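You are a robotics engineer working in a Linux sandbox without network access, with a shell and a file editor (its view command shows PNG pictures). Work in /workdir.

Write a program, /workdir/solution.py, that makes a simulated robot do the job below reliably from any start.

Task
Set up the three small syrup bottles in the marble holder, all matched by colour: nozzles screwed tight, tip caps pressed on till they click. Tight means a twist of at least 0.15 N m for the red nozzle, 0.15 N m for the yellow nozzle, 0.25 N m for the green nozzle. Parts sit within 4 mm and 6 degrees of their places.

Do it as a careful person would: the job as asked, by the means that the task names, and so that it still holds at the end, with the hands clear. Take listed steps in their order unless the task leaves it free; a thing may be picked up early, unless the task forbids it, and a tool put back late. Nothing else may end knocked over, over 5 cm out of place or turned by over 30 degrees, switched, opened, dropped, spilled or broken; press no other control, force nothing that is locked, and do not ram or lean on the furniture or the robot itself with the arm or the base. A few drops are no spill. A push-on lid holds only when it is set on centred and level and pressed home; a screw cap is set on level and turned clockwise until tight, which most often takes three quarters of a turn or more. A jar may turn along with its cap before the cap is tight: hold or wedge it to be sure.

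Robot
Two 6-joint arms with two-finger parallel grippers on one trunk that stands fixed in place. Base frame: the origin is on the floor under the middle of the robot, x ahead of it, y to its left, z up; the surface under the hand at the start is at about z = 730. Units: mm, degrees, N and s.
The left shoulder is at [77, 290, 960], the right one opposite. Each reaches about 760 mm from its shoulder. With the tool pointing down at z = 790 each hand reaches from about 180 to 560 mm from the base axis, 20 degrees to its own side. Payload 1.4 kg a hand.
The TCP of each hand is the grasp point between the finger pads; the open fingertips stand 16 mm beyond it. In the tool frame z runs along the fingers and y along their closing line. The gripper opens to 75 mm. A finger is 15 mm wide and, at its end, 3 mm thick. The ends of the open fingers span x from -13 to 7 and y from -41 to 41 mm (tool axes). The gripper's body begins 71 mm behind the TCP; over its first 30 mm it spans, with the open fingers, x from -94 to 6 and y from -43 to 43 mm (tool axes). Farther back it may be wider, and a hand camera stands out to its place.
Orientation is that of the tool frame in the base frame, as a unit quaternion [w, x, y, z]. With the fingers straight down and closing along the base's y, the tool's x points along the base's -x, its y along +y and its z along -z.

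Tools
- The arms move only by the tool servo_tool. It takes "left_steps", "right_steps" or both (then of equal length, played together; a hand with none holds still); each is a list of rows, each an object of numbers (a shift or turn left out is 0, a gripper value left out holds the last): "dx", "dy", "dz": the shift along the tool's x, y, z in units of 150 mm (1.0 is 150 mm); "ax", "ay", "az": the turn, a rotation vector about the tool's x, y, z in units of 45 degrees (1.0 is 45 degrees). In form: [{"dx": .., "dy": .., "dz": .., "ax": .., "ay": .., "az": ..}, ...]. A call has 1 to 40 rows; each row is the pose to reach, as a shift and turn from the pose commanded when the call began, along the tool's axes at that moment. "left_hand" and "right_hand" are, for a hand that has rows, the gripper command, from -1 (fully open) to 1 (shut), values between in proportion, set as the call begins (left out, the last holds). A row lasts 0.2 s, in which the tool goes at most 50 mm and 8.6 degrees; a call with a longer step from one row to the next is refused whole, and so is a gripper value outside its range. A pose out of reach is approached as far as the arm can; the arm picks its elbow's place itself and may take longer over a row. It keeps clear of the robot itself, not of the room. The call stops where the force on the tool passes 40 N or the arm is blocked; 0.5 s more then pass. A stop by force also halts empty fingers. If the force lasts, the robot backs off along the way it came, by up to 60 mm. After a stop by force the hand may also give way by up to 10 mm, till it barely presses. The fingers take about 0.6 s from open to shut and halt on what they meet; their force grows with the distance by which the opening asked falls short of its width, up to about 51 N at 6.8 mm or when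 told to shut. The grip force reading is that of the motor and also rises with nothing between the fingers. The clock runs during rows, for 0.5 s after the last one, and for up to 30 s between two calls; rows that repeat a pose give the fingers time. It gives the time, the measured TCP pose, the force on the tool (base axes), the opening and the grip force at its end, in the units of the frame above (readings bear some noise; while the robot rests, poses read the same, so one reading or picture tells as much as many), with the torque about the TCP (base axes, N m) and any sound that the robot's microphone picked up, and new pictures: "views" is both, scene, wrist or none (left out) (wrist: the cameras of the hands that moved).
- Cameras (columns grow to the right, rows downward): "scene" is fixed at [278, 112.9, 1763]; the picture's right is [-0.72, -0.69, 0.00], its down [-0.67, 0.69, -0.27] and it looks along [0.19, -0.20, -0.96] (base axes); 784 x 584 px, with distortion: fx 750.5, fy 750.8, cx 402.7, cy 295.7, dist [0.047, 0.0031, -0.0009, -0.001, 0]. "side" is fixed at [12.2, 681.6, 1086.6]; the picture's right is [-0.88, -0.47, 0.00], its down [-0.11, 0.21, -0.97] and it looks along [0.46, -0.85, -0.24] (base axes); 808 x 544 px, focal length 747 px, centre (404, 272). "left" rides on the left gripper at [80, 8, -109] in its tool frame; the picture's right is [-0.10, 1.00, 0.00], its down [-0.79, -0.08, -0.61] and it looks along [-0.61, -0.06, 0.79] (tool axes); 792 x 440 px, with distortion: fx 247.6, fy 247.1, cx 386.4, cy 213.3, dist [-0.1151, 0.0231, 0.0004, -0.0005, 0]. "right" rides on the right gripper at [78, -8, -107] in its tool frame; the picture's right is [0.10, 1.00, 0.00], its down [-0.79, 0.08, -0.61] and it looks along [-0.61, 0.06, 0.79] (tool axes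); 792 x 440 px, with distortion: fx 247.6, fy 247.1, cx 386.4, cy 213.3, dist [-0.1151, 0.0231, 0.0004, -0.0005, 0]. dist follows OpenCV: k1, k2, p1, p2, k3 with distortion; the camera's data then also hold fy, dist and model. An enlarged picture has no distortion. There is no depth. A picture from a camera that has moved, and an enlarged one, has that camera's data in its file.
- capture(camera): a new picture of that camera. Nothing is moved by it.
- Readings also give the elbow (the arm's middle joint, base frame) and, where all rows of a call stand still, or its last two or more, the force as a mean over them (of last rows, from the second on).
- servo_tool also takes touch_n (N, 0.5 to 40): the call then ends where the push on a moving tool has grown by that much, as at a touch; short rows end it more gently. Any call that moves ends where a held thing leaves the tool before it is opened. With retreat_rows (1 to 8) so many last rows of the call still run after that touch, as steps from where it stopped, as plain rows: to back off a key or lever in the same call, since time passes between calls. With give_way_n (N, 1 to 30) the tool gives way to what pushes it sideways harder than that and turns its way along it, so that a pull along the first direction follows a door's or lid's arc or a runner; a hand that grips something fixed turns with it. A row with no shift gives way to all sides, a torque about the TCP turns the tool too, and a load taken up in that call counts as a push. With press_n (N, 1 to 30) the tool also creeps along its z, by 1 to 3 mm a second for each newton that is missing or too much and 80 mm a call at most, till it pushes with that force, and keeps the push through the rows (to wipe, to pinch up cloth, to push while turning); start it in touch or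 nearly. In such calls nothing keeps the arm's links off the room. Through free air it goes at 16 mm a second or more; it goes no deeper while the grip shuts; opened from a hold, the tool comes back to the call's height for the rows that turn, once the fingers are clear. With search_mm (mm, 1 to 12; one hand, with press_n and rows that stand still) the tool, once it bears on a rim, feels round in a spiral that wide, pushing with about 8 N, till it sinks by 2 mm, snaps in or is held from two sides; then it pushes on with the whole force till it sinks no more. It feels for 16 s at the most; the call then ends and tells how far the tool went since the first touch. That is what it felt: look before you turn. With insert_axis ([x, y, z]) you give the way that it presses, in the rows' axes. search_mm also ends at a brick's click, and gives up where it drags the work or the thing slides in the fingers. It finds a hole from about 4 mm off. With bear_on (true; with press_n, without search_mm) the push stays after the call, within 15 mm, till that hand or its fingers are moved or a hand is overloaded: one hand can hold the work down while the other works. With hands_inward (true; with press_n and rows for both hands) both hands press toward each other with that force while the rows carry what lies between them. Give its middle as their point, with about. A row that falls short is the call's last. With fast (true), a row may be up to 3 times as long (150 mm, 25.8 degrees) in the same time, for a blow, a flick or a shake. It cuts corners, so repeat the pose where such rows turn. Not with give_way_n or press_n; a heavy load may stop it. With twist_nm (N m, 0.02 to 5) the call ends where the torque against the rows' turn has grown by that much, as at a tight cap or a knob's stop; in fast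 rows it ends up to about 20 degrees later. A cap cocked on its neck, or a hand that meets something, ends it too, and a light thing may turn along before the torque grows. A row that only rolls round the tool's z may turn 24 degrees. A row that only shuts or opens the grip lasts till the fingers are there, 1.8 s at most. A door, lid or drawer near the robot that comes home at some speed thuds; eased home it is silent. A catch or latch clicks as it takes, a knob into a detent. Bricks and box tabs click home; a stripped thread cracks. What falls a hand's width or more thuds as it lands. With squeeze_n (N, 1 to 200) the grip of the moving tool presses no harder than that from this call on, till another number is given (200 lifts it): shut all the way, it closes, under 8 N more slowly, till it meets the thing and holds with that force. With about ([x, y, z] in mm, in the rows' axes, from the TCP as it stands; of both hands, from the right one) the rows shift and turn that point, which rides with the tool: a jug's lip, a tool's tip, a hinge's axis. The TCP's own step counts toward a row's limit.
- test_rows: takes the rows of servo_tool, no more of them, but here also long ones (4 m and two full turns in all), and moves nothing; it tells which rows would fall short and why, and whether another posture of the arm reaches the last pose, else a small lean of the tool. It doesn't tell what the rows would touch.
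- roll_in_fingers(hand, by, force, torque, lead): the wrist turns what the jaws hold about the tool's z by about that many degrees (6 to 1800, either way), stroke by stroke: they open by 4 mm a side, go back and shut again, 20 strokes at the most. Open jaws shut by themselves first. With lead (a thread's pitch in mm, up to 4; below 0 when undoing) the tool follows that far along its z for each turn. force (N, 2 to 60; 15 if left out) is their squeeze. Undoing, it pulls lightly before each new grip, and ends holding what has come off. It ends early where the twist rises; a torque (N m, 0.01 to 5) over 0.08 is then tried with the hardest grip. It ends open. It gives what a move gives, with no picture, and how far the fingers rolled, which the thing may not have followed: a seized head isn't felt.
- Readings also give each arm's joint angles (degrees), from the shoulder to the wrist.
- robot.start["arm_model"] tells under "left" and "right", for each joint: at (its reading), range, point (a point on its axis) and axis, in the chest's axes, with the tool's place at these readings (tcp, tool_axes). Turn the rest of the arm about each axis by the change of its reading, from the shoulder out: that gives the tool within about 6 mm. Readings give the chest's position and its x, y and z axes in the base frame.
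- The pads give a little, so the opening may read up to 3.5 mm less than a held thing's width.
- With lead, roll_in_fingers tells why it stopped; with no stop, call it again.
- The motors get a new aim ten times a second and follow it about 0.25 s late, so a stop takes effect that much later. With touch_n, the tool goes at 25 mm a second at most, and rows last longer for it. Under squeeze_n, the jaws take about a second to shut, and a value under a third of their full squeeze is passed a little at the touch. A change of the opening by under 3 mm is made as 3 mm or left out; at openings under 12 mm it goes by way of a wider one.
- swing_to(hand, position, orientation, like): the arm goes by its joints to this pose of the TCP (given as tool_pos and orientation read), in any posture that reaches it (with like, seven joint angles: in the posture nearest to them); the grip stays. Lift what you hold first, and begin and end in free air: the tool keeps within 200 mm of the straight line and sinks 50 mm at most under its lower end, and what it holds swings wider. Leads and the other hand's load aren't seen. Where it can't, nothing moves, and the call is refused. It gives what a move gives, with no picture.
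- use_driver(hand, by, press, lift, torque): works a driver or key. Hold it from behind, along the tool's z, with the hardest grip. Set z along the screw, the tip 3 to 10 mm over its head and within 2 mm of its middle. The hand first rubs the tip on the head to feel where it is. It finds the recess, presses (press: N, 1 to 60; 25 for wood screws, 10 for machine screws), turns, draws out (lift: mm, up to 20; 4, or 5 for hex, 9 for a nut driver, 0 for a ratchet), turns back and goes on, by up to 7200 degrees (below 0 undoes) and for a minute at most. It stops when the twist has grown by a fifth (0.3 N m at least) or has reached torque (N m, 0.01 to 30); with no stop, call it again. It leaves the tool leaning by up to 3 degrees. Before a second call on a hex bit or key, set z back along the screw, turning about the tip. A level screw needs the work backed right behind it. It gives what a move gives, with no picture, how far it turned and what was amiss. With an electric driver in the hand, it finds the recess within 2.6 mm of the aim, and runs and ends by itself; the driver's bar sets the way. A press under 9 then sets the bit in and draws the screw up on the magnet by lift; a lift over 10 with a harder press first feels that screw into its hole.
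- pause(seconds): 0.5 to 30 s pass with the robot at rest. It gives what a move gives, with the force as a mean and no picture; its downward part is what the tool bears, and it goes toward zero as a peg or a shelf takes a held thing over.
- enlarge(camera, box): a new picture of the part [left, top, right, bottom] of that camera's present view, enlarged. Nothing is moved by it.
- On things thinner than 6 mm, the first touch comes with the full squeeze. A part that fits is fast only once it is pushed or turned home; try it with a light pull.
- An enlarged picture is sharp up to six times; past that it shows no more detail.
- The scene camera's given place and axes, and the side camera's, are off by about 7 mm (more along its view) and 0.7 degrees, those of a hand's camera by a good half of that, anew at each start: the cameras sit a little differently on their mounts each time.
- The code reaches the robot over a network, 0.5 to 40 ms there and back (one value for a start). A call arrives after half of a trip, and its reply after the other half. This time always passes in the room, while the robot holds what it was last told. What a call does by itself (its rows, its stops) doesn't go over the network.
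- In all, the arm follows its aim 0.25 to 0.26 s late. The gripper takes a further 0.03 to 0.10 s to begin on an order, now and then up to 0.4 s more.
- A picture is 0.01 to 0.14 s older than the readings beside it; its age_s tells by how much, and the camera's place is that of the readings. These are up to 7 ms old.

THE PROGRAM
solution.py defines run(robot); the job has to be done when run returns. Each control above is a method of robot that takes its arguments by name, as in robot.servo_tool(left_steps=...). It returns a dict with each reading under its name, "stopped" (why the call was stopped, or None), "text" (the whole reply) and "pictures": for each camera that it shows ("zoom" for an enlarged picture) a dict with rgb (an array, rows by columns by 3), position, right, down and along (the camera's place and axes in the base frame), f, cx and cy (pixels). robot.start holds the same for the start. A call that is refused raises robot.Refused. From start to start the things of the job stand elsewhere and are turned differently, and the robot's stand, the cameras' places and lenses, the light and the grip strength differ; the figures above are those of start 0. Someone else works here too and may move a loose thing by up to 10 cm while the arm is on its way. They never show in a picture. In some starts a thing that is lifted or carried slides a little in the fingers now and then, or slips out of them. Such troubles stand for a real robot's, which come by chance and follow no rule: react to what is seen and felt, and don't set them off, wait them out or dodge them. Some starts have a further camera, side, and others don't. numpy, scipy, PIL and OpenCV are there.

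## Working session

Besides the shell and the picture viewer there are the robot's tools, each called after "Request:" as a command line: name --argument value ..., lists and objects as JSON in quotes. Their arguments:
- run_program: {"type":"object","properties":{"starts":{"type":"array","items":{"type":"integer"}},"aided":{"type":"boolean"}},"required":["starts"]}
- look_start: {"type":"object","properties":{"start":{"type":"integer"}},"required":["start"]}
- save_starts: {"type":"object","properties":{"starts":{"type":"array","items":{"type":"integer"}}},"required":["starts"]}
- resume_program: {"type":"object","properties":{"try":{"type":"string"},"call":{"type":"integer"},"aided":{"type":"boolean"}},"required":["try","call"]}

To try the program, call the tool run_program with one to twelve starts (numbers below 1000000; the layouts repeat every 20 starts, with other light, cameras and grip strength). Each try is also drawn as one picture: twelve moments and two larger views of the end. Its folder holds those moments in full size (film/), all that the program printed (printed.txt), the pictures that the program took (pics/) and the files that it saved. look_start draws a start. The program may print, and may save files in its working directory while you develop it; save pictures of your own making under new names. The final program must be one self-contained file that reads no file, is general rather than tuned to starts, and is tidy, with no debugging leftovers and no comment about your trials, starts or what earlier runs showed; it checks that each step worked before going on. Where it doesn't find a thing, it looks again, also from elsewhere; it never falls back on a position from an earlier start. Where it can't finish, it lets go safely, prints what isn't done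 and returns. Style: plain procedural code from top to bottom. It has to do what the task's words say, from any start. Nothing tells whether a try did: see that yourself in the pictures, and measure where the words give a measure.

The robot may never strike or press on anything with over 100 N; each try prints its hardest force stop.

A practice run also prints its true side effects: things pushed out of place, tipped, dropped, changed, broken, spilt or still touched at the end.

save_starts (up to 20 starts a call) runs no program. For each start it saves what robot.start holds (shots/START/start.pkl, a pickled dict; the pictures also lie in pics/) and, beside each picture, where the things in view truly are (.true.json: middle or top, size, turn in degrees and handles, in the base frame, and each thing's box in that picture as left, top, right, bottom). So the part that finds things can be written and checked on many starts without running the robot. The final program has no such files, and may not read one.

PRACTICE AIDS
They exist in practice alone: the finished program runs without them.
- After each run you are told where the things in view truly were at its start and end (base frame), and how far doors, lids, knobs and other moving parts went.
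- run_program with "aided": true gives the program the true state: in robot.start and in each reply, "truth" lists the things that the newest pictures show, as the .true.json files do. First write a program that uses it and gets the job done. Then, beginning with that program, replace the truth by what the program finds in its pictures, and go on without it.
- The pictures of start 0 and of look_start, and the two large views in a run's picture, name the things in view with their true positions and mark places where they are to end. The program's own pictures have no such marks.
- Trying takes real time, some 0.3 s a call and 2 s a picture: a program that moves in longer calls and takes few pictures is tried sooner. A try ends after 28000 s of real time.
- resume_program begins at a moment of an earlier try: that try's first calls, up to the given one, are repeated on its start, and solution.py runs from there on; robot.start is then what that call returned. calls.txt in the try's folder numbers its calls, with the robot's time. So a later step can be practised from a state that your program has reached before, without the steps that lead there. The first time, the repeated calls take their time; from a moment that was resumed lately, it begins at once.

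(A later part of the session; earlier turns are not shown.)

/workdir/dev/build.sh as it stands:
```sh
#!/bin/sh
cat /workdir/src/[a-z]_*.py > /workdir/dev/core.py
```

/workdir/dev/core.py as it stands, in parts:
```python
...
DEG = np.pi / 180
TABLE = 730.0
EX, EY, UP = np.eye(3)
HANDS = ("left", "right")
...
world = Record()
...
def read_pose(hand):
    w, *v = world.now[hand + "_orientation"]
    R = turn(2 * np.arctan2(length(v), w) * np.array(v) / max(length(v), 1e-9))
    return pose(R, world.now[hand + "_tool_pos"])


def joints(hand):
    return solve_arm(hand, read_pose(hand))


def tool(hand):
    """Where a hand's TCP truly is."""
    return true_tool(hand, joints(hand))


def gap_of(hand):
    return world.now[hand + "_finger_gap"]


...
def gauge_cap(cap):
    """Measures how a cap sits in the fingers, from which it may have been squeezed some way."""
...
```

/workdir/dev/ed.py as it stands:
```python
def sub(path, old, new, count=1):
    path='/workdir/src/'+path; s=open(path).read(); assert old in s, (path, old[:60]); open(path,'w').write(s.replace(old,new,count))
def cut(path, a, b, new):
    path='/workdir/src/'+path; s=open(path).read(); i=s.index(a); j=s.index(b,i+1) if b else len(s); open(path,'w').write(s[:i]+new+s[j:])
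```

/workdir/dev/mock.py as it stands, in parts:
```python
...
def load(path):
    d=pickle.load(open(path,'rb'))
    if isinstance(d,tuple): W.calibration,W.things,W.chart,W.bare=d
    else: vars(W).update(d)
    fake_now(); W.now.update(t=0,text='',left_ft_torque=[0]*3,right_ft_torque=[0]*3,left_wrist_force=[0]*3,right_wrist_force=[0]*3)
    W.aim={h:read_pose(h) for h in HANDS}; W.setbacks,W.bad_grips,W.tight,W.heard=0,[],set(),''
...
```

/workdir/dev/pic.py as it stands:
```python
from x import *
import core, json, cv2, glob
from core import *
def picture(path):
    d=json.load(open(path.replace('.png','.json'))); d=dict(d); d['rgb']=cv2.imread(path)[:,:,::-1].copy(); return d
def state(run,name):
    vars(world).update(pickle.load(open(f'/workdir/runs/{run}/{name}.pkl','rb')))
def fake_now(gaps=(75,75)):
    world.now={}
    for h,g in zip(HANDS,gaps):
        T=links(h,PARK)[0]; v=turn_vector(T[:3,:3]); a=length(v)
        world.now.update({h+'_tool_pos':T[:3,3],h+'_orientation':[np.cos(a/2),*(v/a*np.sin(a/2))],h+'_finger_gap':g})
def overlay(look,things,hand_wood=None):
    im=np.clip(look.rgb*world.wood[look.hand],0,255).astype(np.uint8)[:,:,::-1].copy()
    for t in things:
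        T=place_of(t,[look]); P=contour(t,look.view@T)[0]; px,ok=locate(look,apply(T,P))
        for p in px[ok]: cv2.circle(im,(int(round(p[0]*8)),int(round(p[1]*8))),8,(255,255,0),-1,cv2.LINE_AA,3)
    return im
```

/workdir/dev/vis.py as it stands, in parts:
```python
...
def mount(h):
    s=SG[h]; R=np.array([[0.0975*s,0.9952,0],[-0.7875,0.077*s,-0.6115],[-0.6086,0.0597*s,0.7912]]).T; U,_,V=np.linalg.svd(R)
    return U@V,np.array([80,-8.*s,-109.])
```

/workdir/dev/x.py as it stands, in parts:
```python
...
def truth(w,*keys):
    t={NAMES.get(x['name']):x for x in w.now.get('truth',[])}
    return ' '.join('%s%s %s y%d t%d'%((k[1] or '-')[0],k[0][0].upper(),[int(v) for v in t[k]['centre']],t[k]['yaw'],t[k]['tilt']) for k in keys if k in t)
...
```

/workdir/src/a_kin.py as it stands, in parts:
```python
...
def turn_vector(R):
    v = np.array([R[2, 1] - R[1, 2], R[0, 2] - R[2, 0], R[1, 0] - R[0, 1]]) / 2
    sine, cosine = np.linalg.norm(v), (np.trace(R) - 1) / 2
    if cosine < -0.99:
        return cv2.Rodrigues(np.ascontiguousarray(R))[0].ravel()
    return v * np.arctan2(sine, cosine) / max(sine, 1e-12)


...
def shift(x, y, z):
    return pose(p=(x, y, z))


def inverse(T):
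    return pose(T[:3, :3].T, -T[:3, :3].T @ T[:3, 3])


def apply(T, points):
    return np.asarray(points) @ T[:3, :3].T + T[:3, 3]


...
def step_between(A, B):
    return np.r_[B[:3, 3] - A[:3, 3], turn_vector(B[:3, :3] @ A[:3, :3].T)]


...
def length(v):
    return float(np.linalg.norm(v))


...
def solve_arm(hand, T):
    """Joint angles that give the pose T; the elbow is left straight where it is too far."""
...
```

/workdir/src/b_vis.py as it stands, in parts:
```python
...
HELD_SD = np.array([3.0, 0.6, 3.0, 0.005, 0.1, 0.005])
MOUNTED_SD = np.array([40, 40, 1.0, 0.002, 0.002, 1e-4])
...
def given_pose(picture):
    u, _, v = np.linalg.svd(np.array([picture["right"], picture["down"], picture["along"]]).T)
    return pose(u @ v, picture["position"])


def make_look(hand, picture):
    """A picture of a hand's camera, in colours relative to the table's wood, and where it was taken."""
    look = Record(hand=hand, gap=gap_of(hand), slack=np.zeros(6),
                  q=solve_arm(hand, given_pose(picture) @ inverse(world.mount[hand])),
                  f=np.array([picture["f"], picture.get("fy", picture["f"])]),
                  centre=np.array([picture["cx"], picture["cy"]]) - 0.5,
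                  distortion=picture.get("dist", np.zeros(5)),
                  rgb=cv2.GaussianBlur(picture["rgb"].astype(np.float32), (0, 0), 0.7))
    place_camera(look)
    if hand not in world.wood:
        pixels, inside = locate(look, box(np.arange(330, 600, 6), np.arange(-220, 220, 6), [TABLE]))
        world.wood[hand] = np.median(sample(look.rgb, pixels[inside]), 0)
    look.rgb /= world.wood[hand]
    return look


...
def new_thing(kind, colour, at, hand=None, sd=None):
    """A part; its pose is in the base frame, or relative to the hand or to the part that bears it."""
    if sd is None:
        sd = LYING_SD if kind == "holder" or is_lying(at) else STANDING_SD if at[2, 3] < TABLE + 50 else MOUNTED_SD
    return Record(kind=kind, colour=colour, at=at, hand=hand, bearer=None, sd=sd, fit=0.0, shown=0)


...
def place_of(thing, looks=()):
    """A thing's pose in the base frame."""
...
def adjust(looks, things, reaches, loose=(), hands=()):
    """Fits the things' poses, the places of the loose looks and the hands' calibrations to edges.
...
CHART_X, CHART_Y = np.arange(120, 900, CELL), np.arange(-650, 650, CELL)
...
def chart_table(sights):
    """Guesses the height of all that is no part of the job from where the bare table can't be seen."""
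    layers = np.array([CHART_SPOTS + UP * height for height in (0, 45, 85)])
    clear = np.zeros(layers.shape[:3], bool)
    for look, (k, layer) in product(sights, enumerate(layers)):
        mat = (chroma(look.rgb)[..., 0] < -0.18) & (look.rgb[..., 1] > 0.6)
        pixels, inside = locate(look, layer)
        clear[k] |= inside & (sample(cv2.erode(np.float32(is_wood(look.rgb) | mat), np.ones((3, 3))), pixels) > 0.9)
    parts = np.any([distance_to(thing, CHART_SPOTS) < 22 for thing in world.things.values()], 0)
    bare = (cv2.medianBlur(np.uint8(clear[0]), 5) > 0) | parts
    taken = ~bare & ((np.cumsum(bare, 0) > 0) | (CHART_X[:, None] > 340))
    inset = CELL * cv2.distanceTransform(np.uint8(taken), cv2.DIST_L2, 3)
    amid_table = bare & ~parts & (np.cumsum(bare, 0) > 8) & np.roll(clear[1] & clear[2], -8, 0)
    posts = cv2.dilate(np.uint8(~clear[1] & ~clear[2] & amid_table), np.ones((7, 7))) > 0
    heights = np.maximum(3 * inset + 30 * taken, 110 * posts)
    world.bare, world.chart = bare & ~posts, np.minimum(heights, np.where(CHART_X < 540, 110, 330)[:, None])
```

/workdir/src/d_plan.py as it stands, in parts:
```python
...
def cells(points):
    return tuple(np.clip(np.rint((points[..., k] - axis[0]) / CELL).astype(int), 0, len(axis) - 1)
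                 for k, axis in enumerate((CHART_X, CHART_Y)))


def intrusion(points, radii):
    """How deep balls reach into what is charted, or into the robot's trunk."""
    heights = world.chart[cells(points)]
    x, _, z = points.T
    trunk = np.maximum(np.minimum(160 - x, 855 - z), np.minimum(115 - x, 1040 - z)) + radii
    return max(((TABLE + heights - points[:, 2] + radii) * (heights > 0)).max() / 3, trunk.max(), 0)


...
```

View /workdir/dev/v.png

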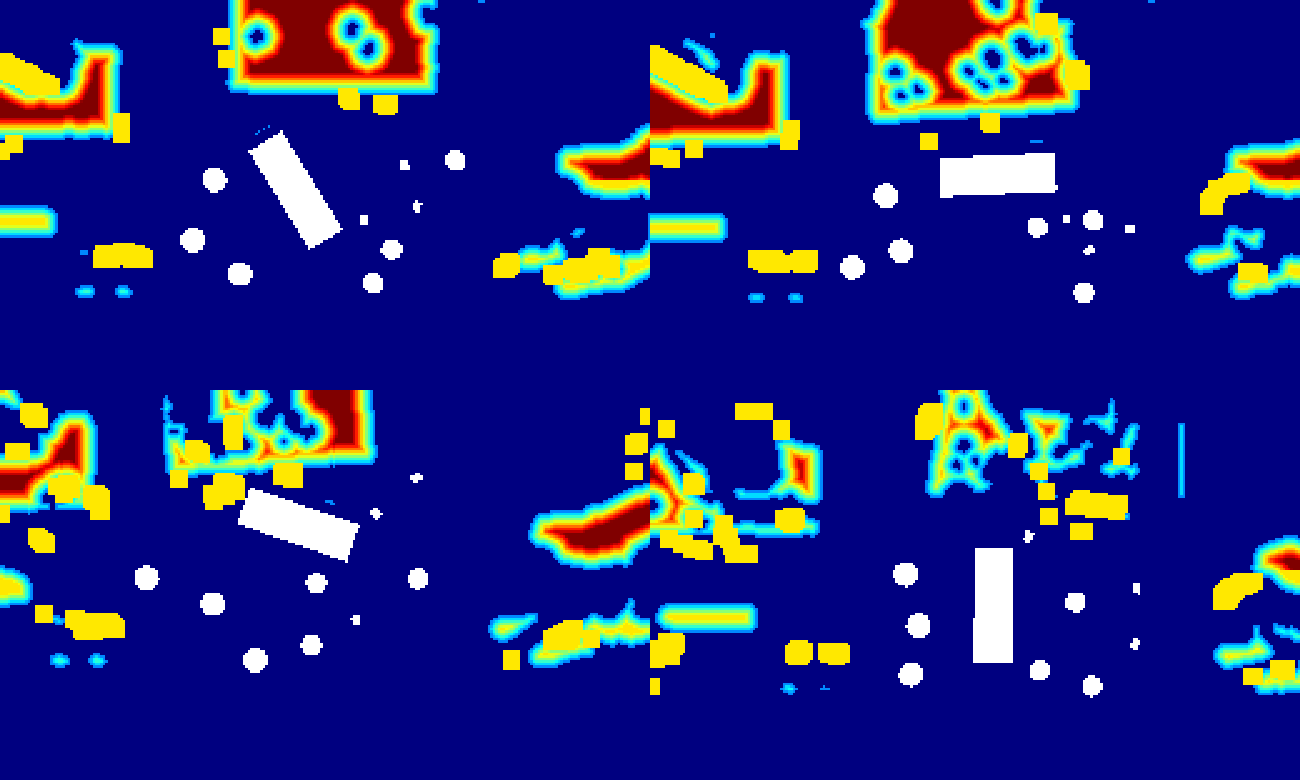

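```bash
cd /workdir/dev && python - <<'E'
from ed import *
sub('b_vis.py','''heights = np.maximum(3 * inset + 30 * taken, 110 * posts)
    world.bare, world.chart = bare & ~posts, np.minimum(heights, np.where(CHART_X < 540, 110, 330)[:, None])
''','''near = CHART_X[:, None] < 540
    world.chart = np.minimum(np.maximum(3 * inset + 30 * taken, 110 * (posts & near)), np.where(near, 110, 330))
    world.bare, world.wide_chart = bare & ~posts, cv2.dilate(np.float32(world.chart), np.ones((11, 11)))
''')
sub('d_plan.py','''    heights = world.chart[cells(points)]
''','''    heights = np.where(radii > 30, world.wide_chart[cells(points)], world.chart[cells(points)])
''')
sub('d_plan.py','(heights > 0)).max() / 3, trunk','(heights > 0)).max() / 2, trunk')
E
sh build.sh; cat > looks.py <<'E'
from pic import *
import re
def zoom_of(run):
    calls=[int(l.split()[0]) for l in open(f'/workdir/runs/{run}/calls.txt') if 'enlarge' in l]
    Z=sorted(glob.glob(f'/workdir/runs/{run}/pics/*_zoom.png'),key=lambda p:int(p.split('/')[-1].split('_')[0]))
    return dict(zip(calls,Z))
def vec(s): return np.array([float(v) for v in s.replace(',',' ').split()])
def close_looks(run):
    Z=zoom_of(run)
    for l in open(f'/workdir/runs/{run}/log.txt'):
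        m=re.match(r'\s*\[(\d+)-(\d+) .*look_closely (\w+) \[(.*?)\] -> (\w+) (.*) \| (.*)',l)
        if m and int(m[2]) in Z:
            est=[(n.split()[::-1]+[None])[:2]+[float(f),vec(p)] for n,f,p in re.findall(r'([a-z][a-z ]*?) fit ([0-9.]+)/\d+ \[(.*?)\]',m[6])]
            tr={k:vec(p) for k,p in re.findall(r'.([A-Z]) \[(.*?)\]',m[7])}
            yield Record(call=int(m[2]),hand=m[3],ok=m[5]=='ok',est=est,truth=tr,path=Z[int(m[2])])
E
cat > t28.py <<'E'
from looks import *
def fit(L,variant):
    fake_now((38,38)); look=make_look(L.hand,picture(L.path)); col=L.est[0][1]
    n=new_thing('nozzle',col,inverse(look.tool)@shift(*L.est[0][3]),L.hand,HELD_SD); b=new_thing('bottle',col,shift(*L.est[1][3][:2],TABLE))
    world.things={('nozzle',col):n,('bottle',col):b}
    variant(look,n,b)
    N=place_of(n,[look]); B=b.at; N0=look.tool@inverse(look.tool)@N
    rel=N[:3,3]-apply(B,UP*120); e=rel-(L.truth['N']-19.3*UP-L.truth['B']-60*UP)
    x=look.tool[:3,0]*(1,1,0); x/=length(x); y=np.cross(x,UP)
    return e@x,e@y,e[2],n.fit,b.fit,look,n,b
def base(look,n,b): adjust([look],[n,b],(4,2,1.2,1.2))
def free(look,n,b):
    b.sd=np.r_[40,40,3,0.02,0.02,1e-4]; adjust([look],[n,b],(4,2,1.2,1.2))
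def freez(look,n,b):
    b.sd=np.r_[40,40,3,0.002,0.002,1e-4]; adjust([look],[n,b],(4,2,1.2,1.2))
def evaluate(variants,show=False):
  R=[];ims=[]
  for s in (0,1,4,8):
    run='026_start%d'%s; state(run,'c1')
    for L in close_looks(run):
        if [e[0] for e in L.est]==['nozzle','bottle'] and L.ok:
            r=[fit(L,v) for v in variants]; R.append([x[:3] for x in r])
            print(s,L.call,L.hand[0],L.est[0][1][0],' | '.join('%5.1f %5.1f %5.1f f%.2f %.2f'%x[:5] for x in r))
            ims.append(overlay(r[-1][5],r[-1][6:]))
  R=np.array(R); print('mean',R.mean(0).round(1).tolist(),'rms',np.sqrt((R**2).mean(0)).round(1).tolist()); return ims
if __name__=='__main__':
    ims=evaluate([base,freez,free]); cv2.imwrite('v.png',np.vstack([np.hstack([cv2.resize(i,(792,440))[:,200:600] for i in ims[k:k+4]]) for k in (3,10)]))
E
timeout 200 python t28.py
```

```text
0 61 r g   0.8  -0.2  -0.3 f0.78 0.65 |   0.5  -0.1  -1.1 f0.78 0.65 |   0.9  -0.2  -0.5 f0.78 0.68
0 203 r y   0.1   0.4   0.2 f0.79 0.69 |  -0.6   0.5  -2.8 f0.79 0.71 |  -0.5   0.3  -2.6 f0.79 0.71
0 343 r r  -0.2  -0.1  -0.1 f0.82 0.65 |  -0.5  -0.1  -1.2 f0.82 0.65 |  -0.4  -0.1  -1.0 f0.82 0.65
1 64 r g   1.4  -0.8   0.8 f0.82 0.63 |   1.7  -0.8   2.1 f0.82 0.69 |   1.3  -0.6   1.6 f0.82 0.71
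1 260 r y   0.2  -0.4   0.5 f0.50 0.62 |  -0.6  -0.3  -2.5 f0.50 0.68 |  -1.4  -0.6  -3.5 f0.50 0.69
1 642 r r   0.9  -1.1   0.5 f0.94 0.66 |   0.4  -1.1  -1.8 f0.94 0.72 |  -0.4  -1.0  -2.9 f0.94 0.72
4 61 r g  -0.2  -0.7   1.7 f0.82 0.72 |  -0.2  -0.7   1.8 f0.82 0.74 |   0.3  -1.0   2.7 f0.82 0.76
4 201 r y   0.9  -0.6   1.2 f0.47 0.71 |   0.1  -0.5  -1.2 f0.47 0.74 |  -0.1  -0.6  -1.5 f0.47 0.75
4 508 l r   0.3  -0.2  -0.1 f0.94 0.69 |  -0.3  -0.3  -2.2 f0.94 0.75 |  -0.5  -0.1  -2.6 f0.94 0.74
4 735 r g  -0.0   0.5   1.9 f0.91 0.72 |   0.3   0.5   3.0 f0.91 0.71 |   1.0   0.7   4.5 f0.91 0.85
4 750 r g   0.3  -0.0   1.3 f0.79 0.82 |   0.3  -0.0   1.2 f0.79 0.82 |   0.8   0.4   2.4 f0.79 0.84
4 838 r g  -0.2  -0.2   1.0 f0.88 0.75 |  -0.2  -0.1   0.8 f0.88 0.74 |   0.2   0.0   1.7 f0.88 0.75
4 995 r g   0.3   0.1   0.7 f0.79 0.76 |   0.2   0.1   0.4 f0.79 0.78 |   0.6  -0.1   1.3 f0.79 0.78
4 1066 r g  -0.3  -0.9   1.1 f0.94 0.71 |  -0.1  -0.9   1.5 f0.94 0.65 |   0.2  -0.8   2.3 f0.94 0.69
8 77 l r  -0.3   0.1  -1.4 f0.82 0.76 |  -0.4   0.1  -2.0 f0.82 0.76 |  -0.3   0.1  -1.7 f0.82 0.76
8 296 l y  -0.6  -0.8  -1.6 f0.94 0.75 |  -0.9  -0.8  -3.0 f0.94 0.76 |  -1.0  -0.7  -2.9 f0.94 0.76
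8 583 r g  -0.5  -0.6  -0.5 f0.97 0.62 |  -0.3  -0.6   0.2 f0.97 0.63 |   0.1  -0.9   0.8 f0.97 0.65
8 653 r g  -0.2   0.1  -1.4 f0.97 0.51 |   0.3   0.1   0.3 f0.97 0.60 |   1.0  -0.2   1.7 f0.97 0.56
8 783 l g  -0.6  -0.4  -0.7 f0.75 0.68 |  -0.9  -0.4  -1.9 f0.75 0.66 |  -0.5  -0.4  -1.4 f0.75 0.68
mean [[0.1, -0.3, 0.2], [-0.1, -0.3, -0.4], [0.1, -0.3, -0.1]] rms [[0.5, 0.5, 1.0], [0.6, 0.5, 1.8], [0.7, 0.6, 2.3]]
```

View /workdir/dev/v.png

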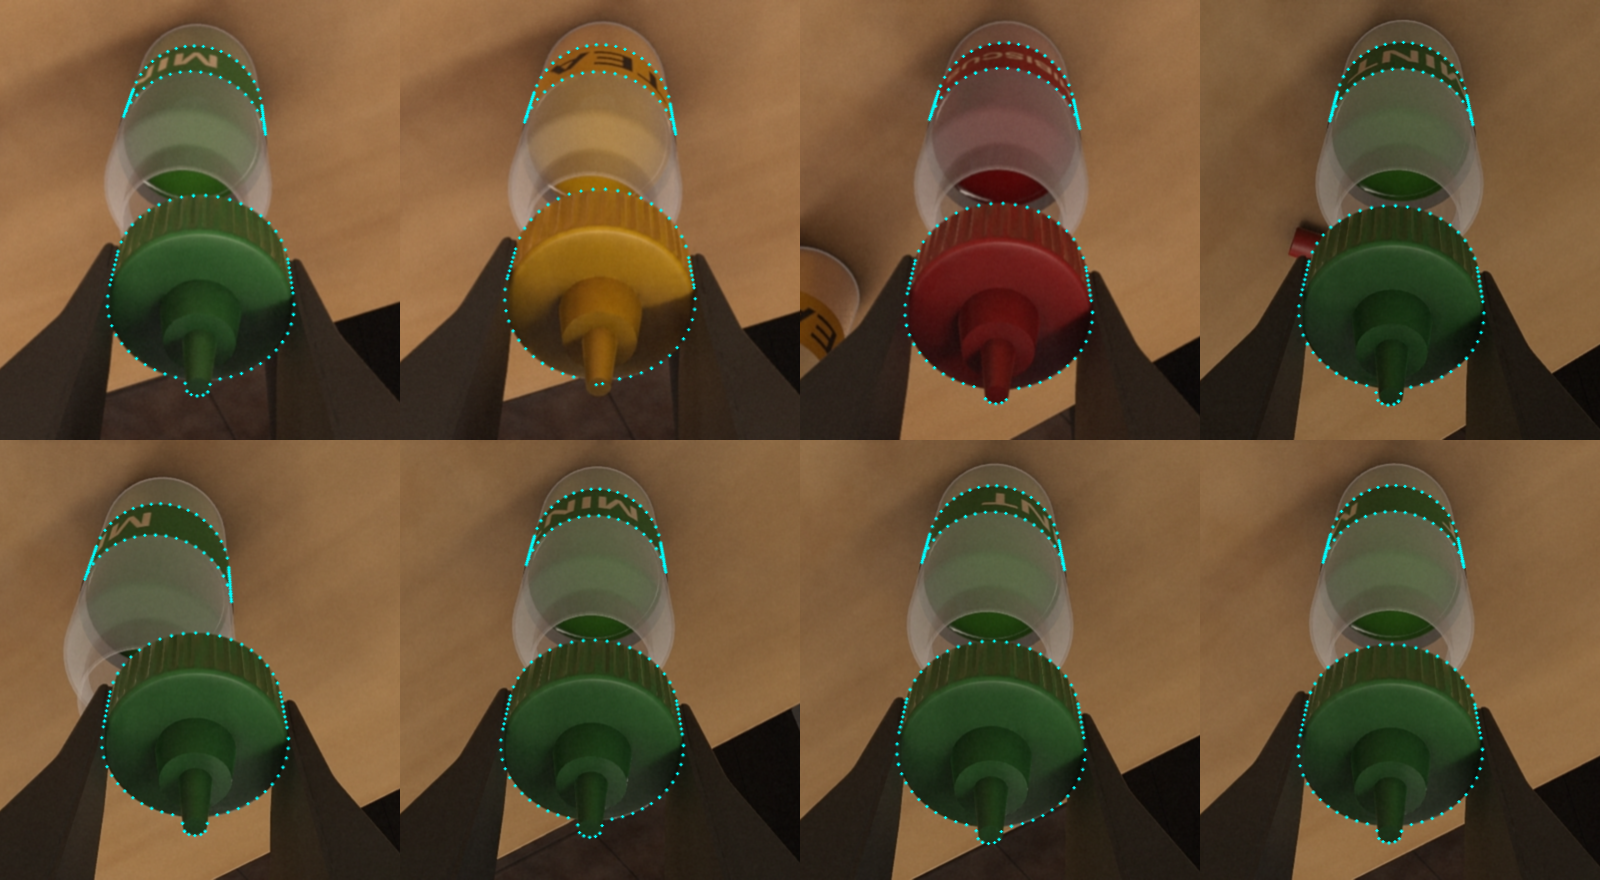

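```bash
cd /workdir/dev && cat > t29.py <<'E'
from t28 import *
for s in (0,1,4,8):
    run='026_start%d'%s; state(run,'c1'); print(s,{h:world.calibration[h][:6].round(3)/DEG for h in HANDS})
    for L in close_looks(run):
        if [e[0] for e in L.est]==['nozzle','bottle'] and L.ok:
            *e,look,n,b=fit(L,base); N=place_of(n,[look])
            tN,tB=L.truth['N']-19.3*UP,L.truth['B']-60*UP
            print(s,L.call,'refit-log N',(N[:3,3]-L.est[0][3]).round(1),'B',(b.at[:3,3]-L.est[1][3]).round(1),'log-truth N',(L.est[0][3]-tN).round(1),'B',(L.est[1][3]-tB).round(1),'rel',(L.est[0][3]-tN-L.est[1][3]+tB).round(1),'in hand',n.at[:3,3].round(1))
E
timeout 200 python t29.py; grep -n "capture\|enlarge" -m3 ../runs/026_start4/calls.txt; cat ../runs/026_start4/pics/090_zoom.json
```

```text
0 {'left': array([-0.4 ,  0.4 ,  0.69,  0.57, -2.86,  0.52]), 'right': array([-0.29,  0.34,  0.17, -1.95, -0.52, -0.63])}
0 61 refit-log N [-0.9  2.  -0.5] B [-0.1  0.  -0.3] log-truth N [ 3.6 -4.   0.3] B [ 2.1 -1.9  0.3] rel [ 1.5 -2.1  0. ] in hand [ 1.   1.2 14.6]
0 203 refit-log N [-0.8  1.8 -1. ] B [-0.1  0.  -0.6] log-truth N [ 4.8 -5.   1.2] B [ 4.2 -2.8  0.7] rel [ 0.6 -2.2  0.5] in hand [ 1.   1.3 15.1]
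0 343 refit-log N [-0.4  1.6 -0.4] B [-0.   0.1 -0.4] log-truth N [ 2.2 -4.   0.4] B [ 2.  -2.7  0.4] rel [ 0.2 -1.3  0. ] in hand [ 4.4  1.1 13.2]
1 {'left': array([-0.06, -0.34,  0.11,  1.38,  2.46,  2.29]), 'right': array([-0.06,  0.4 ,  0.29, -0.69, -2.06, -0.57])}
1 64 refit-log N [-1.8  0.4  0.4] B [ 0.  -0.   0.1] log-truth N [0.9 4.8 0.3] B [-2.6  5.1 -0.1] rel [ 3.5 -0.3  0.4] in hand [ 2.   0.1 13.5]
1 260 refit-log N [-2.4  0.6 -0.4] B [-0.2  0.1 -0.9] log-truth N [1.4 4.1 1. ] B [-1.3  4.4  1. ] rel [ 2.7 -0.3  0. ] in hand [ 0.5  0.  14.7]
1 642 refit-log N [-1.5  0.6  0.3] B [-0.1  0.1 -0.7] log-truth N [1.8 4.  0.2] B [-1.1  4.3  0.8] rel [ 2.9 -0.3 -0.6] in hand [ 2.4 -0.1 14.2]
4 {'left': array([-0.57,  0.17,  0.57,  1.6 , -2.64, -0.52]), 'right': array([-0.4 ,  0.8 ,  0.4 , -0.06, -1.6 , -4.7 ])}
4 61 refit-log N [-0.4 -1.4  0.5] B [ 0.1 -0.2  0.5] log-truth N [-3.7 -2.3  1.2] B [-4.5 -4.2 -0.5] rel [0.8 1.9 1.7] in hand [ 1.5 -1.1 12.8]
4 201 refit-log N [ 0.6 -1.4  0.9] B [ 0.1 -0.   0.5] log-truth N [-4.5 -1.2  0.4] B [-5.  -2.6 -0.4] rel [0.5 1.4 0.8] in hand [-0.6 -1.4 13.2]
4 508 refit-log N [-1.   0.1  0.3] B [ 0.  -0.   0.2] log-truth N [-4.2 -3.8 -0.3] B [-5.4 -3.4 -0.1] rel [ 1.2 -0.4 -0.2] in hand [ 3.6  0.3 11.8]
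4 735 refit-log N [ 0.1 -1.5  0.2] B [-0.1  0.  -0.3] log-truth N [-3.8 -2.5  1.7] B [-3.2 -3.8  0.3] rel [-0.6  1.3  1.4] in hand [ 1.8 -1.1 12.8]
4 750 refit-log N [-0.2 -1.3  0.3] B [-0.   0.  -0.2] log-truth N [-3.5 -2.4  1. ] B [-3.9 -3.6  0.2] rel [0.4 1.2 0.8] in hand [ 1.7 -1.2 12.9]
4 838 refit-log N [-0.7 -1.   0.6] B [-0.   0.1 -0.3] log-truth N [-4.  -2.3  0.4] B [-4.6 -3.7  0.3] rel [0.6 1.4 0.1] in hand [ 1.4 -1.  12.3]
4 995 refit-log N [-0.1 -1.2  0.7] B [ 0.  -0.  -0.2] log-truth N [-4.2 -2.3  0. ] B [-4.4 -3.2  0.2] rel [ 0.2  0.9 -0.2] in hand [ 2.8 -1.  12.7]
4 1066 refit-log N [-0.1 -1.4  0.6] B [ 0.   0.  -0.2] log-truth N [-3.7 -2.1  0.4] B [-4.1 -4.4  0.2] rel [0.4 2.3 0.2] in hand [ 0.8 -1.1 12.7]
8 {'left': array([-0.29,  0.17,  0.57,  4.58, -1.43, -1.6 ]), 'right': array([-0.06,  0.23,  0.92, -0.52,  0.63, -2.75])}
8 77 refit-log N [-0.2  0.9  0. ] B [ 0.  -0.1  0.3] log-truth N [-10.9  -4.2  -1.4] B [-11.1  -3.5  -0.3] rel [ 0.2 -0.7 -1.1] in hand [ 2.1  0.3 15.3]
8 296 refit-log N [ 0.2  0.9 -0. ] B [-0.  -0.   0.1] log-truth N [-11.   -4.4  -1.5] B [-11.8  -3.8   0. ] rel [ 0.8 -0.6 -1.5] in hand [ 2.5  0.4 13. ]
8 583 refit-log N [-0.2 -1.2  0.3] B [ 0.  -0.   0.2] log-truth N [-9.6 -3.3 -0.8] B [-9.5 -5.2 -0.2] rel [-0.1  1.9 -0.6] in hand [ 0.9 -0.9 14.2]
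8 653 refit-log N [-0.2 -1.7  0.1] B [0.1 0.  0.1] log-truth N [-9.9 -2.8 -1.5] B [-9.9 -4.5 -0.1] rel [ 0.   1.7 -1.4] in hand [ 0.  -1.  12.9]
8 783 refit-log N [-0.2  0.9 -0. ] B [-0.  0. -0.] log-truth N [-10.3  -4.8  -0.6] B [-10.9  -4.6   0.1] rel [ 0.6 -0.2 -0.7] in hand [ 1.5  0.3 15.1]
5:5 12.5 s capture
7:7 17.9 s capture
9:9 25.7 s capture
{"position": [521.4, -205.0, 986.2], "right": [-0.7411, -0.6712, 0.015], "down": [-0.5306, 0.5993, 0.5994], "along": [-0.4113, 0.4362, -0.8003], "f": 671.0, "cx": 404.3, "cy": 322.2, "age_s": 0.056}
```

```bash
cd /workdir/dev && cat > t30.py <<'E'
from pic import *
for k in (0,1,4):
    start,log=pickle.load(open(f'../runs/008_start{k}/log.pkl','rb'))
    def M(r,h,p):
        world.now=r; return inverse(read_pose(h))@given_pose(p)
    for h in HANDS:
        m0=M(start,h,start['pictures'][h]); print(k,h,'start mount',m0[:3,3].round(2),start[h+'_tool_pos'],start[h+'_orientation'])
    for e in log[:8]:
        r=[x for x in (e if isinstance(e,(tuple,list)) else [e]) if isinstance(x,dict)]
        print('   ',[type(x).__name__ if not isinstance(x,str) else x for x in e] if isinstance(e,(tuple,list)) else list(e)[:20])
        break
E
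timeout 100 python t30.py; python - <<'E'
import pickle
start,log=pickle.load(open('/workdir/runs/008_start0/log.pkl','rb'))
e=log[0]; print(type(e), len(e)); 
for x in (e if not isinstance(e,dict) else [e]): print(type(x), list(x)[:30] if isinstance(x,dict) else x)
E
```

```text
0 left start mount [  79.57    7.73 -109.43] [305.7, 131.8, 957.4] [-0.002, 0.002, 1.0, -0.003]
0 right start mount [  78.96   -6.84 -107.77] [256.4, -471.8, 956.4] [0.001, 0.002, 1.0, -0.008]
    ['cam', 'pic', 'state']
1 left start mount [  79.88    8.18 -109.38] [270.6, 40.5, 957.2] [0.003, 0.002, 1.0, 0.0]
1 right start mount [  80.94   -8.06 -109.51] [337.1, -204.6, 955.7] [-0.002, 0.0, 1.0, 0.002]
    ['cam', 'pic', 'state']
4 left start mount [  80.54    7.46 -109.7 ] [340.2, 200.5, 956.9] [-0.001, 0.001, 1.0, -0.004]
4 right start mount [  79.94   -8.76 -109.42] [313.7, -112.6, 983.1] [-0.002, 0.0, 1.0, 0.002]
    ['cam', 'pic', 'state']
<class 'dict'> 3
<class 'dict'> ['cam', 'pic', 'state']
```

```bash
cd /workdir/dev && cat > t30.py <<'E'
from pic import *
for k in (0,1,4):
    start,log=pickle.load(open(f'../runs/008_start{k}/log.pkl','rb'))
    def M(r,h,p):
        world.now=r; return inverse(read_pose(h))@given_pose(p)
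    for h in HANDS:
        m0=M(start,h,start['pictures'][h]); print(k,h,'start mount',m0[:3,3].round(2))
        for e in log:
            if e['cam']==h: d=step_between(m0,M(e['state'],h,e['pic'])); print('     ',d[:3].round(2),(d[3:]/DEG).round(2),e['state']['t'],e['state'][h+'_tool_pos'])
print(list(log[1]['state']))
E
timeout 100 python t30.py
```

```text
0 left start mount [  79.57    7.73 -109.43]
      [0.05 0.76 0.14] [-0.02  0.07 -0.01] 9.4 [423.8, 311.4, 915.7]
      [1.32 0.51 0.56] [ 0.06  0.03 -0.08] 15.3 [374.5, 112.4, 922.7]
      [-0.11 -0.09 -0.  ] [ 0.01  0.12 -0.  ] 23.7 [271.2, 2.6, 945.9]
      [-0.26  0.01  0.12] [ 0.02 -0.   -0.1 ] 24.9 [269.7, 1.6, 945.2]
      [-0.29  0.09  0.13] [ 0.02  0.   -0.01] 26.1 [269.8, 1.7, 945.2]
      [-0.28  0.19  0.12] [ 0.03  0.   -0.01] 27.1 [269.6, 1.5, 945.2]
      [-0.06 -0.11 -0.05] [-0.01  0.08 -0.1 ] 29.7 [317.1, 23.7, 931.2]
      [ 0.64 -0.32 -0.86] [-0.02  0.13 -0.03] 35.2 [306.6, 175.1, 906.7]
0 right start mount [  78.96   -6.84 -107.77]
      [-0.86 -0.61  0.29] [-0.1   0.02  0.01] 46.1 [422.7, -311.0, 911.0]
      [-0.99 -1.34 -0.01] [0.06 0.05 0.05] 52.0 [373.9, -111.4, 922.6]
      [-0.16 -0.25  0.55] [ 0.08 -0.11 -0.06] 60.2 [270.1, -2.1, 945.0]
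      [-0.5  -0.25  0.22] [-0.08  0.07 -0.03] 61.4 [269.7, -1.8, 945.2]
      [-0.48 -0.08  0.22] [-0.07  0.06  0.07] 62.6 [269.6, -1.7, 945.2]
      [-0.48 -0.08  0.22] [-0.07  0.06  0.07] 63.6 [269.6, -1.7, 945.2]
      [-0.06 -0.42 -0.37] [ 0.09  0.01 -0.01] 66.2 [315.9, -24.4, 929.6]
      [ 0.33 -0.6   1.1 ] [0.09 0.   0.08] 71.8 [305.4, -175.0, 906.0]
1 left start mount [  79.88    8.18 -109.38]
      [ 0.44  0.11 -0.36] [ 0.03  0.   -0.02] 14.0 [420.9, 317.1, 916.3]
      [ 0.6  -0.9  -0.07] [-0.03 -0.11  0.02] 19.9 [373.1, 108.7, 921.6]
      [ 0.08  0.42 -0.36] [-0.09  0.06  0.06] 28.0 [269.5, 0.8, 944.9]
      [ 0.12 -0.09 -0.37] [-0.1   0.06  0.06] 29.4 [269.4, 0.3, 944.7]
      [ 0.02  0.22 -0.19] [-0.01 -0.01  0.09] 30.3 [269.5, 0.5, 944.7]
      [-0.06 -0.06 -0.3 ] [-0.08  0.04  0.06] 31.3 [269.2, -0.0, 944.7]
      [0.31 0.18 0.09] [-0.08 -0.03  0.15] 33.8 [316.3, 23.9, 931.1]
      [-0.18 -0.35 -0.57] [-0.07  0.   -0.  ] 39.5 [304.2, 175.6, 904.8]
1 right start mount [  80.94   -8.06 -109.51]
      [-0.42  0.69 -0.11] [ 0.14 -0.08  0.01] 50.3 [423.1, -311.7, 909.5]
      [-0.98  0.8  -0.45] [ 0.14 -0.12  0.01] 56.2 [372.6, -111.2, 921.6]
      [-0.16  0.3  -0.17] [ 0.18 -0.07  0.01] 64.5 [269.4, -2.8, 944.7]
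      [ 0.14  0.58 -0.04] [ 0.09 -0.02  0.03] 65.7 [268.8, -2.3, 944.9]
      [ 0.13  0.68 -0.03] [ 0.1  -0.03  0.02] 66.6 [268.8, -2.3, 944.9]
      [0.16 0.57 0.05] [ 0.09 -0.03  0.01] 67.6 [268.7, -2.2, 945.0]
      [-0.37 -0.19 -0.43] [ 0.14  0.05 -0.04] 70.1 [316.6, -23.7, 932.2]
      [-0.91 -0.46  0.15] [ 0.12  0.04 -0.  ] 75.6 [305.3, -173.9, 904.6]
4 left start mount [  80.54    7.46 -109.7 ]
      [-0.13  0.36  0.01] [0.2  0.01 0.11] 13.7 [422.7, 313.8, 913.0]
      [-0.61  0.14  0.15] [ 0.06 -0.03  0.1 ] 19.7 [373.1, 112.0, 921.4]
      [0.   0.33 0.14] [ 0.17  0.1  -0.04] 28.0 [270.6, 2.0, 944.6]
      [ 0.01  0.22 -0.08] [0.04 0.08 0.05] 29.2 [268.5, 1.1, 944.3]
      [ 0.01  0.22 -0.08] [0.07 0.09 0.04] 30.3 [268.5, 1.1, 944.3]
      [ 0.01  0.22 -0.08] [0.07 0.09 0.04] 31.3 [268.5, 1.1, 944.3]
      [-0.08  0.65 -0.17] [ 0.12  0.12 -0.05] 33.9 [316.1, 22.6, 930.5]
      [-0.21  1.08  0.62] [ 0.04  0.07 -0.07] 39.4 [305.8, 173.6, 905.7]
4 right start mount [  79.94   -8.76 -109.42]
      [-0.06  0.53 -0.22] [0.   0.06 0.04] 49.9 [423.9, -311.6, 914.2]
      [0.79 1.29 0.34] [-0.11 -0.03  0.08] 55.8 [373.7, -111.4, 921.8]
      [-0.34  0.15 -0.28] [-0.03  0.1  -0.06] 64.1 [268.7, -0.9, 943.9]
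      [-0.22  0.1  -0.16] [-0.06  0.07  0.02] 65.2 [268.5, 0.7, 945.4]
      [-0.32  0.38 -0.2 ] [-0.05  0.07  0.04] 66.4 [268.0, 0.2, 945.0]
      [-0.38  0.06 -0.17] [-0.16  0.05  0.03] 67.4 [267.9, 0.3, 945.0]
      [-0.56  0.49  0.01] [-0.08  0.09 -0.04] 69.9 [316.7, -23.5, 931.0]
      [-0.42  1.15 -0.28] [-0.08 -0.08  0.04] 75.4 [305.6, -174.5, 906.0]
['stopped', 't', 'left_tool_pos', 'left_orientation', 'left_wrist_force', 'left_ft_torque', 'left_finger_gap', 'left_gripper_force', 'left_joint angles', 'left_elbow', 'right_tool_pos', 'right_orientation', 'right_wrist_force', 'right_ft_torque', 'right_finger_gap', 'right_gripper_force', 'right_joint angles', 'right_elbow', 'chest position', 'chest axes', "left joints allow a turn about the tool's z of", "right joints allow a turn about the tool's z of", 'taken', 'left_mean force', 'right_mean force']
```

```bash
cd /workdir/dev && grep -n "state\|def call\|def _" exp.py | head; grep -n "capture\|enlarge" ../runs/008_start0/solution.py | head -5; grep -rl "capture" ../runs/00[1-5]*/printed.txt 2>/dev/null | head -3; python - <<'E'
import pickle
start,log=pickle.load(open('/workdir/runs/008_start0/log.pkl','rb'))
print([ (e['cam'],e['state']['t'],e['state'].get('taken')) for e in log[:8]])
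E
sed -n 1,12p ../runs/008_start0/calls.txt
```

```text
5:    def __init__(s,robot): s.r=robot; s.s=dict(robot.start); s.log=[]
27:        s.log.append(dict(cam=cam,pic=p,tag=tag,state={k:v for k,v in s.s.items() if k not in('pictures','text')})); return p
../runs/004_start0/printed.txt
[('scene', 5.2, ''), ('left', 9.4, ''), ('left', 15.3, ''), ('left', 23.7, ''), ('left', 24.9, ''), ('left', 26.1, ''), ('left', 27.1, ''), ('left', 29.7, '')]
1 4.5 s servo_tool
2 5.2 s servo_tool
3 5.3 s capture
4 6.4 s servo_tool
5 9.4 s servo_tool
6 9.4 s capture
7 14.0 s servo_tool
8 15.3 s servo_tool
9 15.4 s capture
10 19.9 s servo_tool
11 23.7 s servo_tool
12 23.7 s capture
```

```bash
cd /workdir/dev && grep -n -A12 "capture" ../runs/004_start0/printed.txt | head -40 | cut -c1-200; sed -n 1,30p exp.py | cut -c1-220
```

```text
10:    r=s.r.capture(camera=cam) if box is None else s.r.enlarge(camera=cam,box=[int(round(b)) for b in box])
11-                                                  ~~~~~~~~~~~^^^^^^^^^^^^^^^^^^^^^^^^^^^^^^^^^^^^^^^^^^^^^
14-           ~~~~~~~~~~~~^^
17-Refused: -42 is not a number from 0 to 544
import sys; sys.path.insert(0,'/workdir/dev')
from lib import *
import time
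class Bot:
    def __init__(s,robot): s.r=robot; s.s=dict(robot.start); s.log=[]
    def upd(s,r):
        s.s.update({k:v for k,v in r.items() if k!='pictures'}); return r
    def pose(s,h): return quat(s.s[h+'_orientation']), np.array(s.s[h+'_tool_pos'])
    def rows(s,h,dp,dw,step=35,ang=7):
        R,p=s.pose(h); d=R.T@dp; w=np.degrees(R.T@dw)
        n=int(max(1,np.ceil(np.linalg.norm(d)/step),np.ceil(np.linalg.norm(w)/ang)))
        return [dict(zip(('dx','dy','dz','ax','ay','az'),map(float,np.r_[d/150,w/45]*(i+1)/n))) for i in range(n)]
    def rel(s,h,dp,dw=(0,0,0),hold=0,step=35,ang=7,**k):
        rows=s.rows(h,np.array(dp,float),np.array(dw,float),step,ang); rows+= [rows[-1]]*hold
        return s.upd(s.r.servo_tool(**{h+'_steps':rows},**k))
    def goto(s,h,R,p,it=1,**k):
        for i in range(it):
            R0,p0=s.pose(h); r=s.rel(h,np.array(p)-p0,log(R@R0.T),**k)
        return r
    def grip(s,h,gap,**k):
        return s.upd(s.r.servo_tool(**{h+'_steps':[{}],h+'_hand':float(np.clip(1-2*gap/75,-1,1))},**k))
    def shot(s,cam,box=None,tag=''):
        H,W=s.r.start['pictures'][cam]['rgb'].shape[:2]
        if box is not None: box=np.clip(box,0,[W,H,W,H])
        r=s.r.capture(camera=cam) if box is None else s.r.enlarge(camera=cam,box=[int(round(b)) for b in box])
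        p=list(r['pictures'].values())[0]; s.upd(r)
        s.log.append(dict(cam=cam,pic=p,tag=tag,state={k:v for k,v in s.s.items() if k not in('pictures','text')})); return p
    def truth(s): return {t['name']:t for t in s.s['truth']}
    def save(s,n='log.pkl'): pickle.dump(s.log,open(n,'wb'))
def down(yaw=0,tilt=0,tilt_az=0):
```

```bash
cd /workdir/dev && python - <<'E'
from ed import *
sub('b_vis.py','''    look = Record(hand=hand, gap=gap_of(hand), slack=np.zeros(6),
                  q=solve_arm(hand, given_pose(picture) @ inverse(world.mount[hand])),
''','''    look = Record(hand=hand, gap=gap_of(hand), slack=np.zeros(6), q=joints(hand),
''')
E
sh build.sh; cat >> pic.py <<'E'
def setpose(h,T):
    v=turn_vector(T[:3,:3]); a=length(v); world.now.update({h+'_tool_pos':T[:3,3],h+'_orientation':[np.cos(a/2),*(v/a*np.sin(a/2))]})
def saved_look(h,path):
    p=picture(path); setpose(h,given_pose(p)@inverse(world.mount[h])); return make_look(h,p)
E
sed -i 's/make_look(L.hand,picture(L.path))/saved_look(L.hand,L.path)/' t28.py
cat > t31.py <<'E'
from looks import *
ims=[]
for s in (0,1,4,8):
    run='026_start%d'%s; state(run,'c1'); Z=zoom_of(run); txt=open(f'../runs/{run}/log.txt').read()
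    H={L.call:L for L in close_looks(run)}
    for m in re.finditer(r'\*\[(\d+)\] sighted fit ([0-9.]+) q7 (\S+) (\w+) cap \[(.*?)\] tilt (\S+).*?N \[(.*?)\].*?C \[(.*?)\]',txt):
        c=int(m[1]); L=H[c]; fake_now((12.5,12.5)); look=saved_look(L.hand,Z[c-1])
        cap=new_thing('cap',m[4],inverse(look.tool)@shift(*vec(m[5])),L.hand,HELD_SD); world.things={('cap',m[4]):cap}
        core.zoom_on=lambda *a:look; gauge_cap(cap)
        look2=saved_look(L.hand,Z[c]); n=new_thing('nozzle',m[4],shift(*L.est[0][3]),sd=MOUNTED_SD); world.things['nozzle',m[4]]=n
        adjust([look2],[n],(4,2,1.2,1.2))
        C=look2.tool@cap.at; e=(C[:3,3]-n.at[:3,3])-(vec(m[8])-vec(m[7])+19.3*UP)
        y=look.tool[:3,1]; x=np.cross(UP,y)
        print(s,c,L.hand[0],m[4][0],'q7',m[3],'tool z %.0f'%np.degrees(np.arcsin(look.tool[2,0])),'fit %.2f %.2f'%(cap.fit,n.fit),'in hand',cap.at[:3,3].round(1),'err ahead %.1f side %.1f up %.1f'%(e@x,e@y,e[2]))
        if cap.fit<0.5 or len(ims)in(1,2): ims.append(cv2.resize(overlay(look,[cap]),(528,294)))
while len(ims)%3: ims.append(ims[0]*0)
cv2.imwrite('v.png',np.vstack([np.hstack(ims[k:k+3]) for k in range(0,len(ims),3)]))
E
timeout 200 python t31.py
```

```text
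0 638 r g q7 9 tool z -85 fit 0.33 0.68 in hand [2.3 1.  8.7] err ahead -0.9 side -0.1 up 0.0
1 184 r g q7 -81 tool z 1 fit 0.92 0.65 in hand [ 1.4 -0.   6. ] err ahead 0.2 side 1.1 up -0.3
1 384 r y q7 -85 tool z 54 fit 0.88 1.00 in hand [6.2 0.1 8.3] err ahead 0.2 side 0.4 up -1.0
1 401 r y q7 -86 tool z 54 fit 0.94 1.00 in hand [6.2 0.1 8.4] err ahead 0.8 side 0.8 up -1.1
1 417 r y q7 -86 tool z 53 fit 0.88 1.00 in hand [6.2 0.  8.4] err ahead 0.5 side 0.2 up -0.9
1 458 r y q7 -86 tool z 53 fit 0.91 1.00 in hand [6.2 0.1 8.3] err ahead 0.3 side 0.8 up -0.7
1 531 r y q7 88 tool z 55 fit 1.00 0.97 in hand [-1.8 -0.  12.2] err ahead 0.5 side 0.8 up -0.5
1 776 r r q7 84 tool z 60 fit 1.00 0.98 in hand [ 1.7 -0.1  9.3] err ahead 0.6 side 1.4 up -1.4
4 356 r y q7 85 tool z 55 fit 0.94 1.00 in hand [ 2.3 -1.2  8.7] err ahead 1.1 side -0.4 up -1.3
4 635 l r q7 82 tool z 55 fit 1.00 1.00 in hand [2.3 0.3 8.5] err ahead 1.1 side -0.2 up -0.9
4 1228 r g q7 10 tool z -86 fit 0.38 0.65 in hand [ 1.9 -1.1  9.4] err ahead -2.1 side -0.3 up 0.8
4 1243 r g q7 12 tool z -84 fit 0.42 0.67 in hand [ 4.  -1.2  6.7] err ahead -0.2 side -0.5 up -0.9
8 197 r r q7 -4 tool z -85 fit 0.37 0.67 in hand [ 2.5 -1.3  6.6] err ahead 0.7 side -0.3 up -1.0
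8 213 r r q7 -4 tool z -85 fit 0.38 0.72 in hand [ 0.9 -1.2  8.7] err ahead -1.9 side -0.2 up 0.2
8 425 r y q7 89 tool z 55 fit 1.00 1.00 in hand [ 1.6 -1.  14.2] err ahead 0.9 side -0.0 up -2.7
8 926 r g q7 4 tool z -89 fit 0.33 0.67 in hand [-0.5 -0.8  7.4] err ahead -3.0 side -0.3 up 1.6
```

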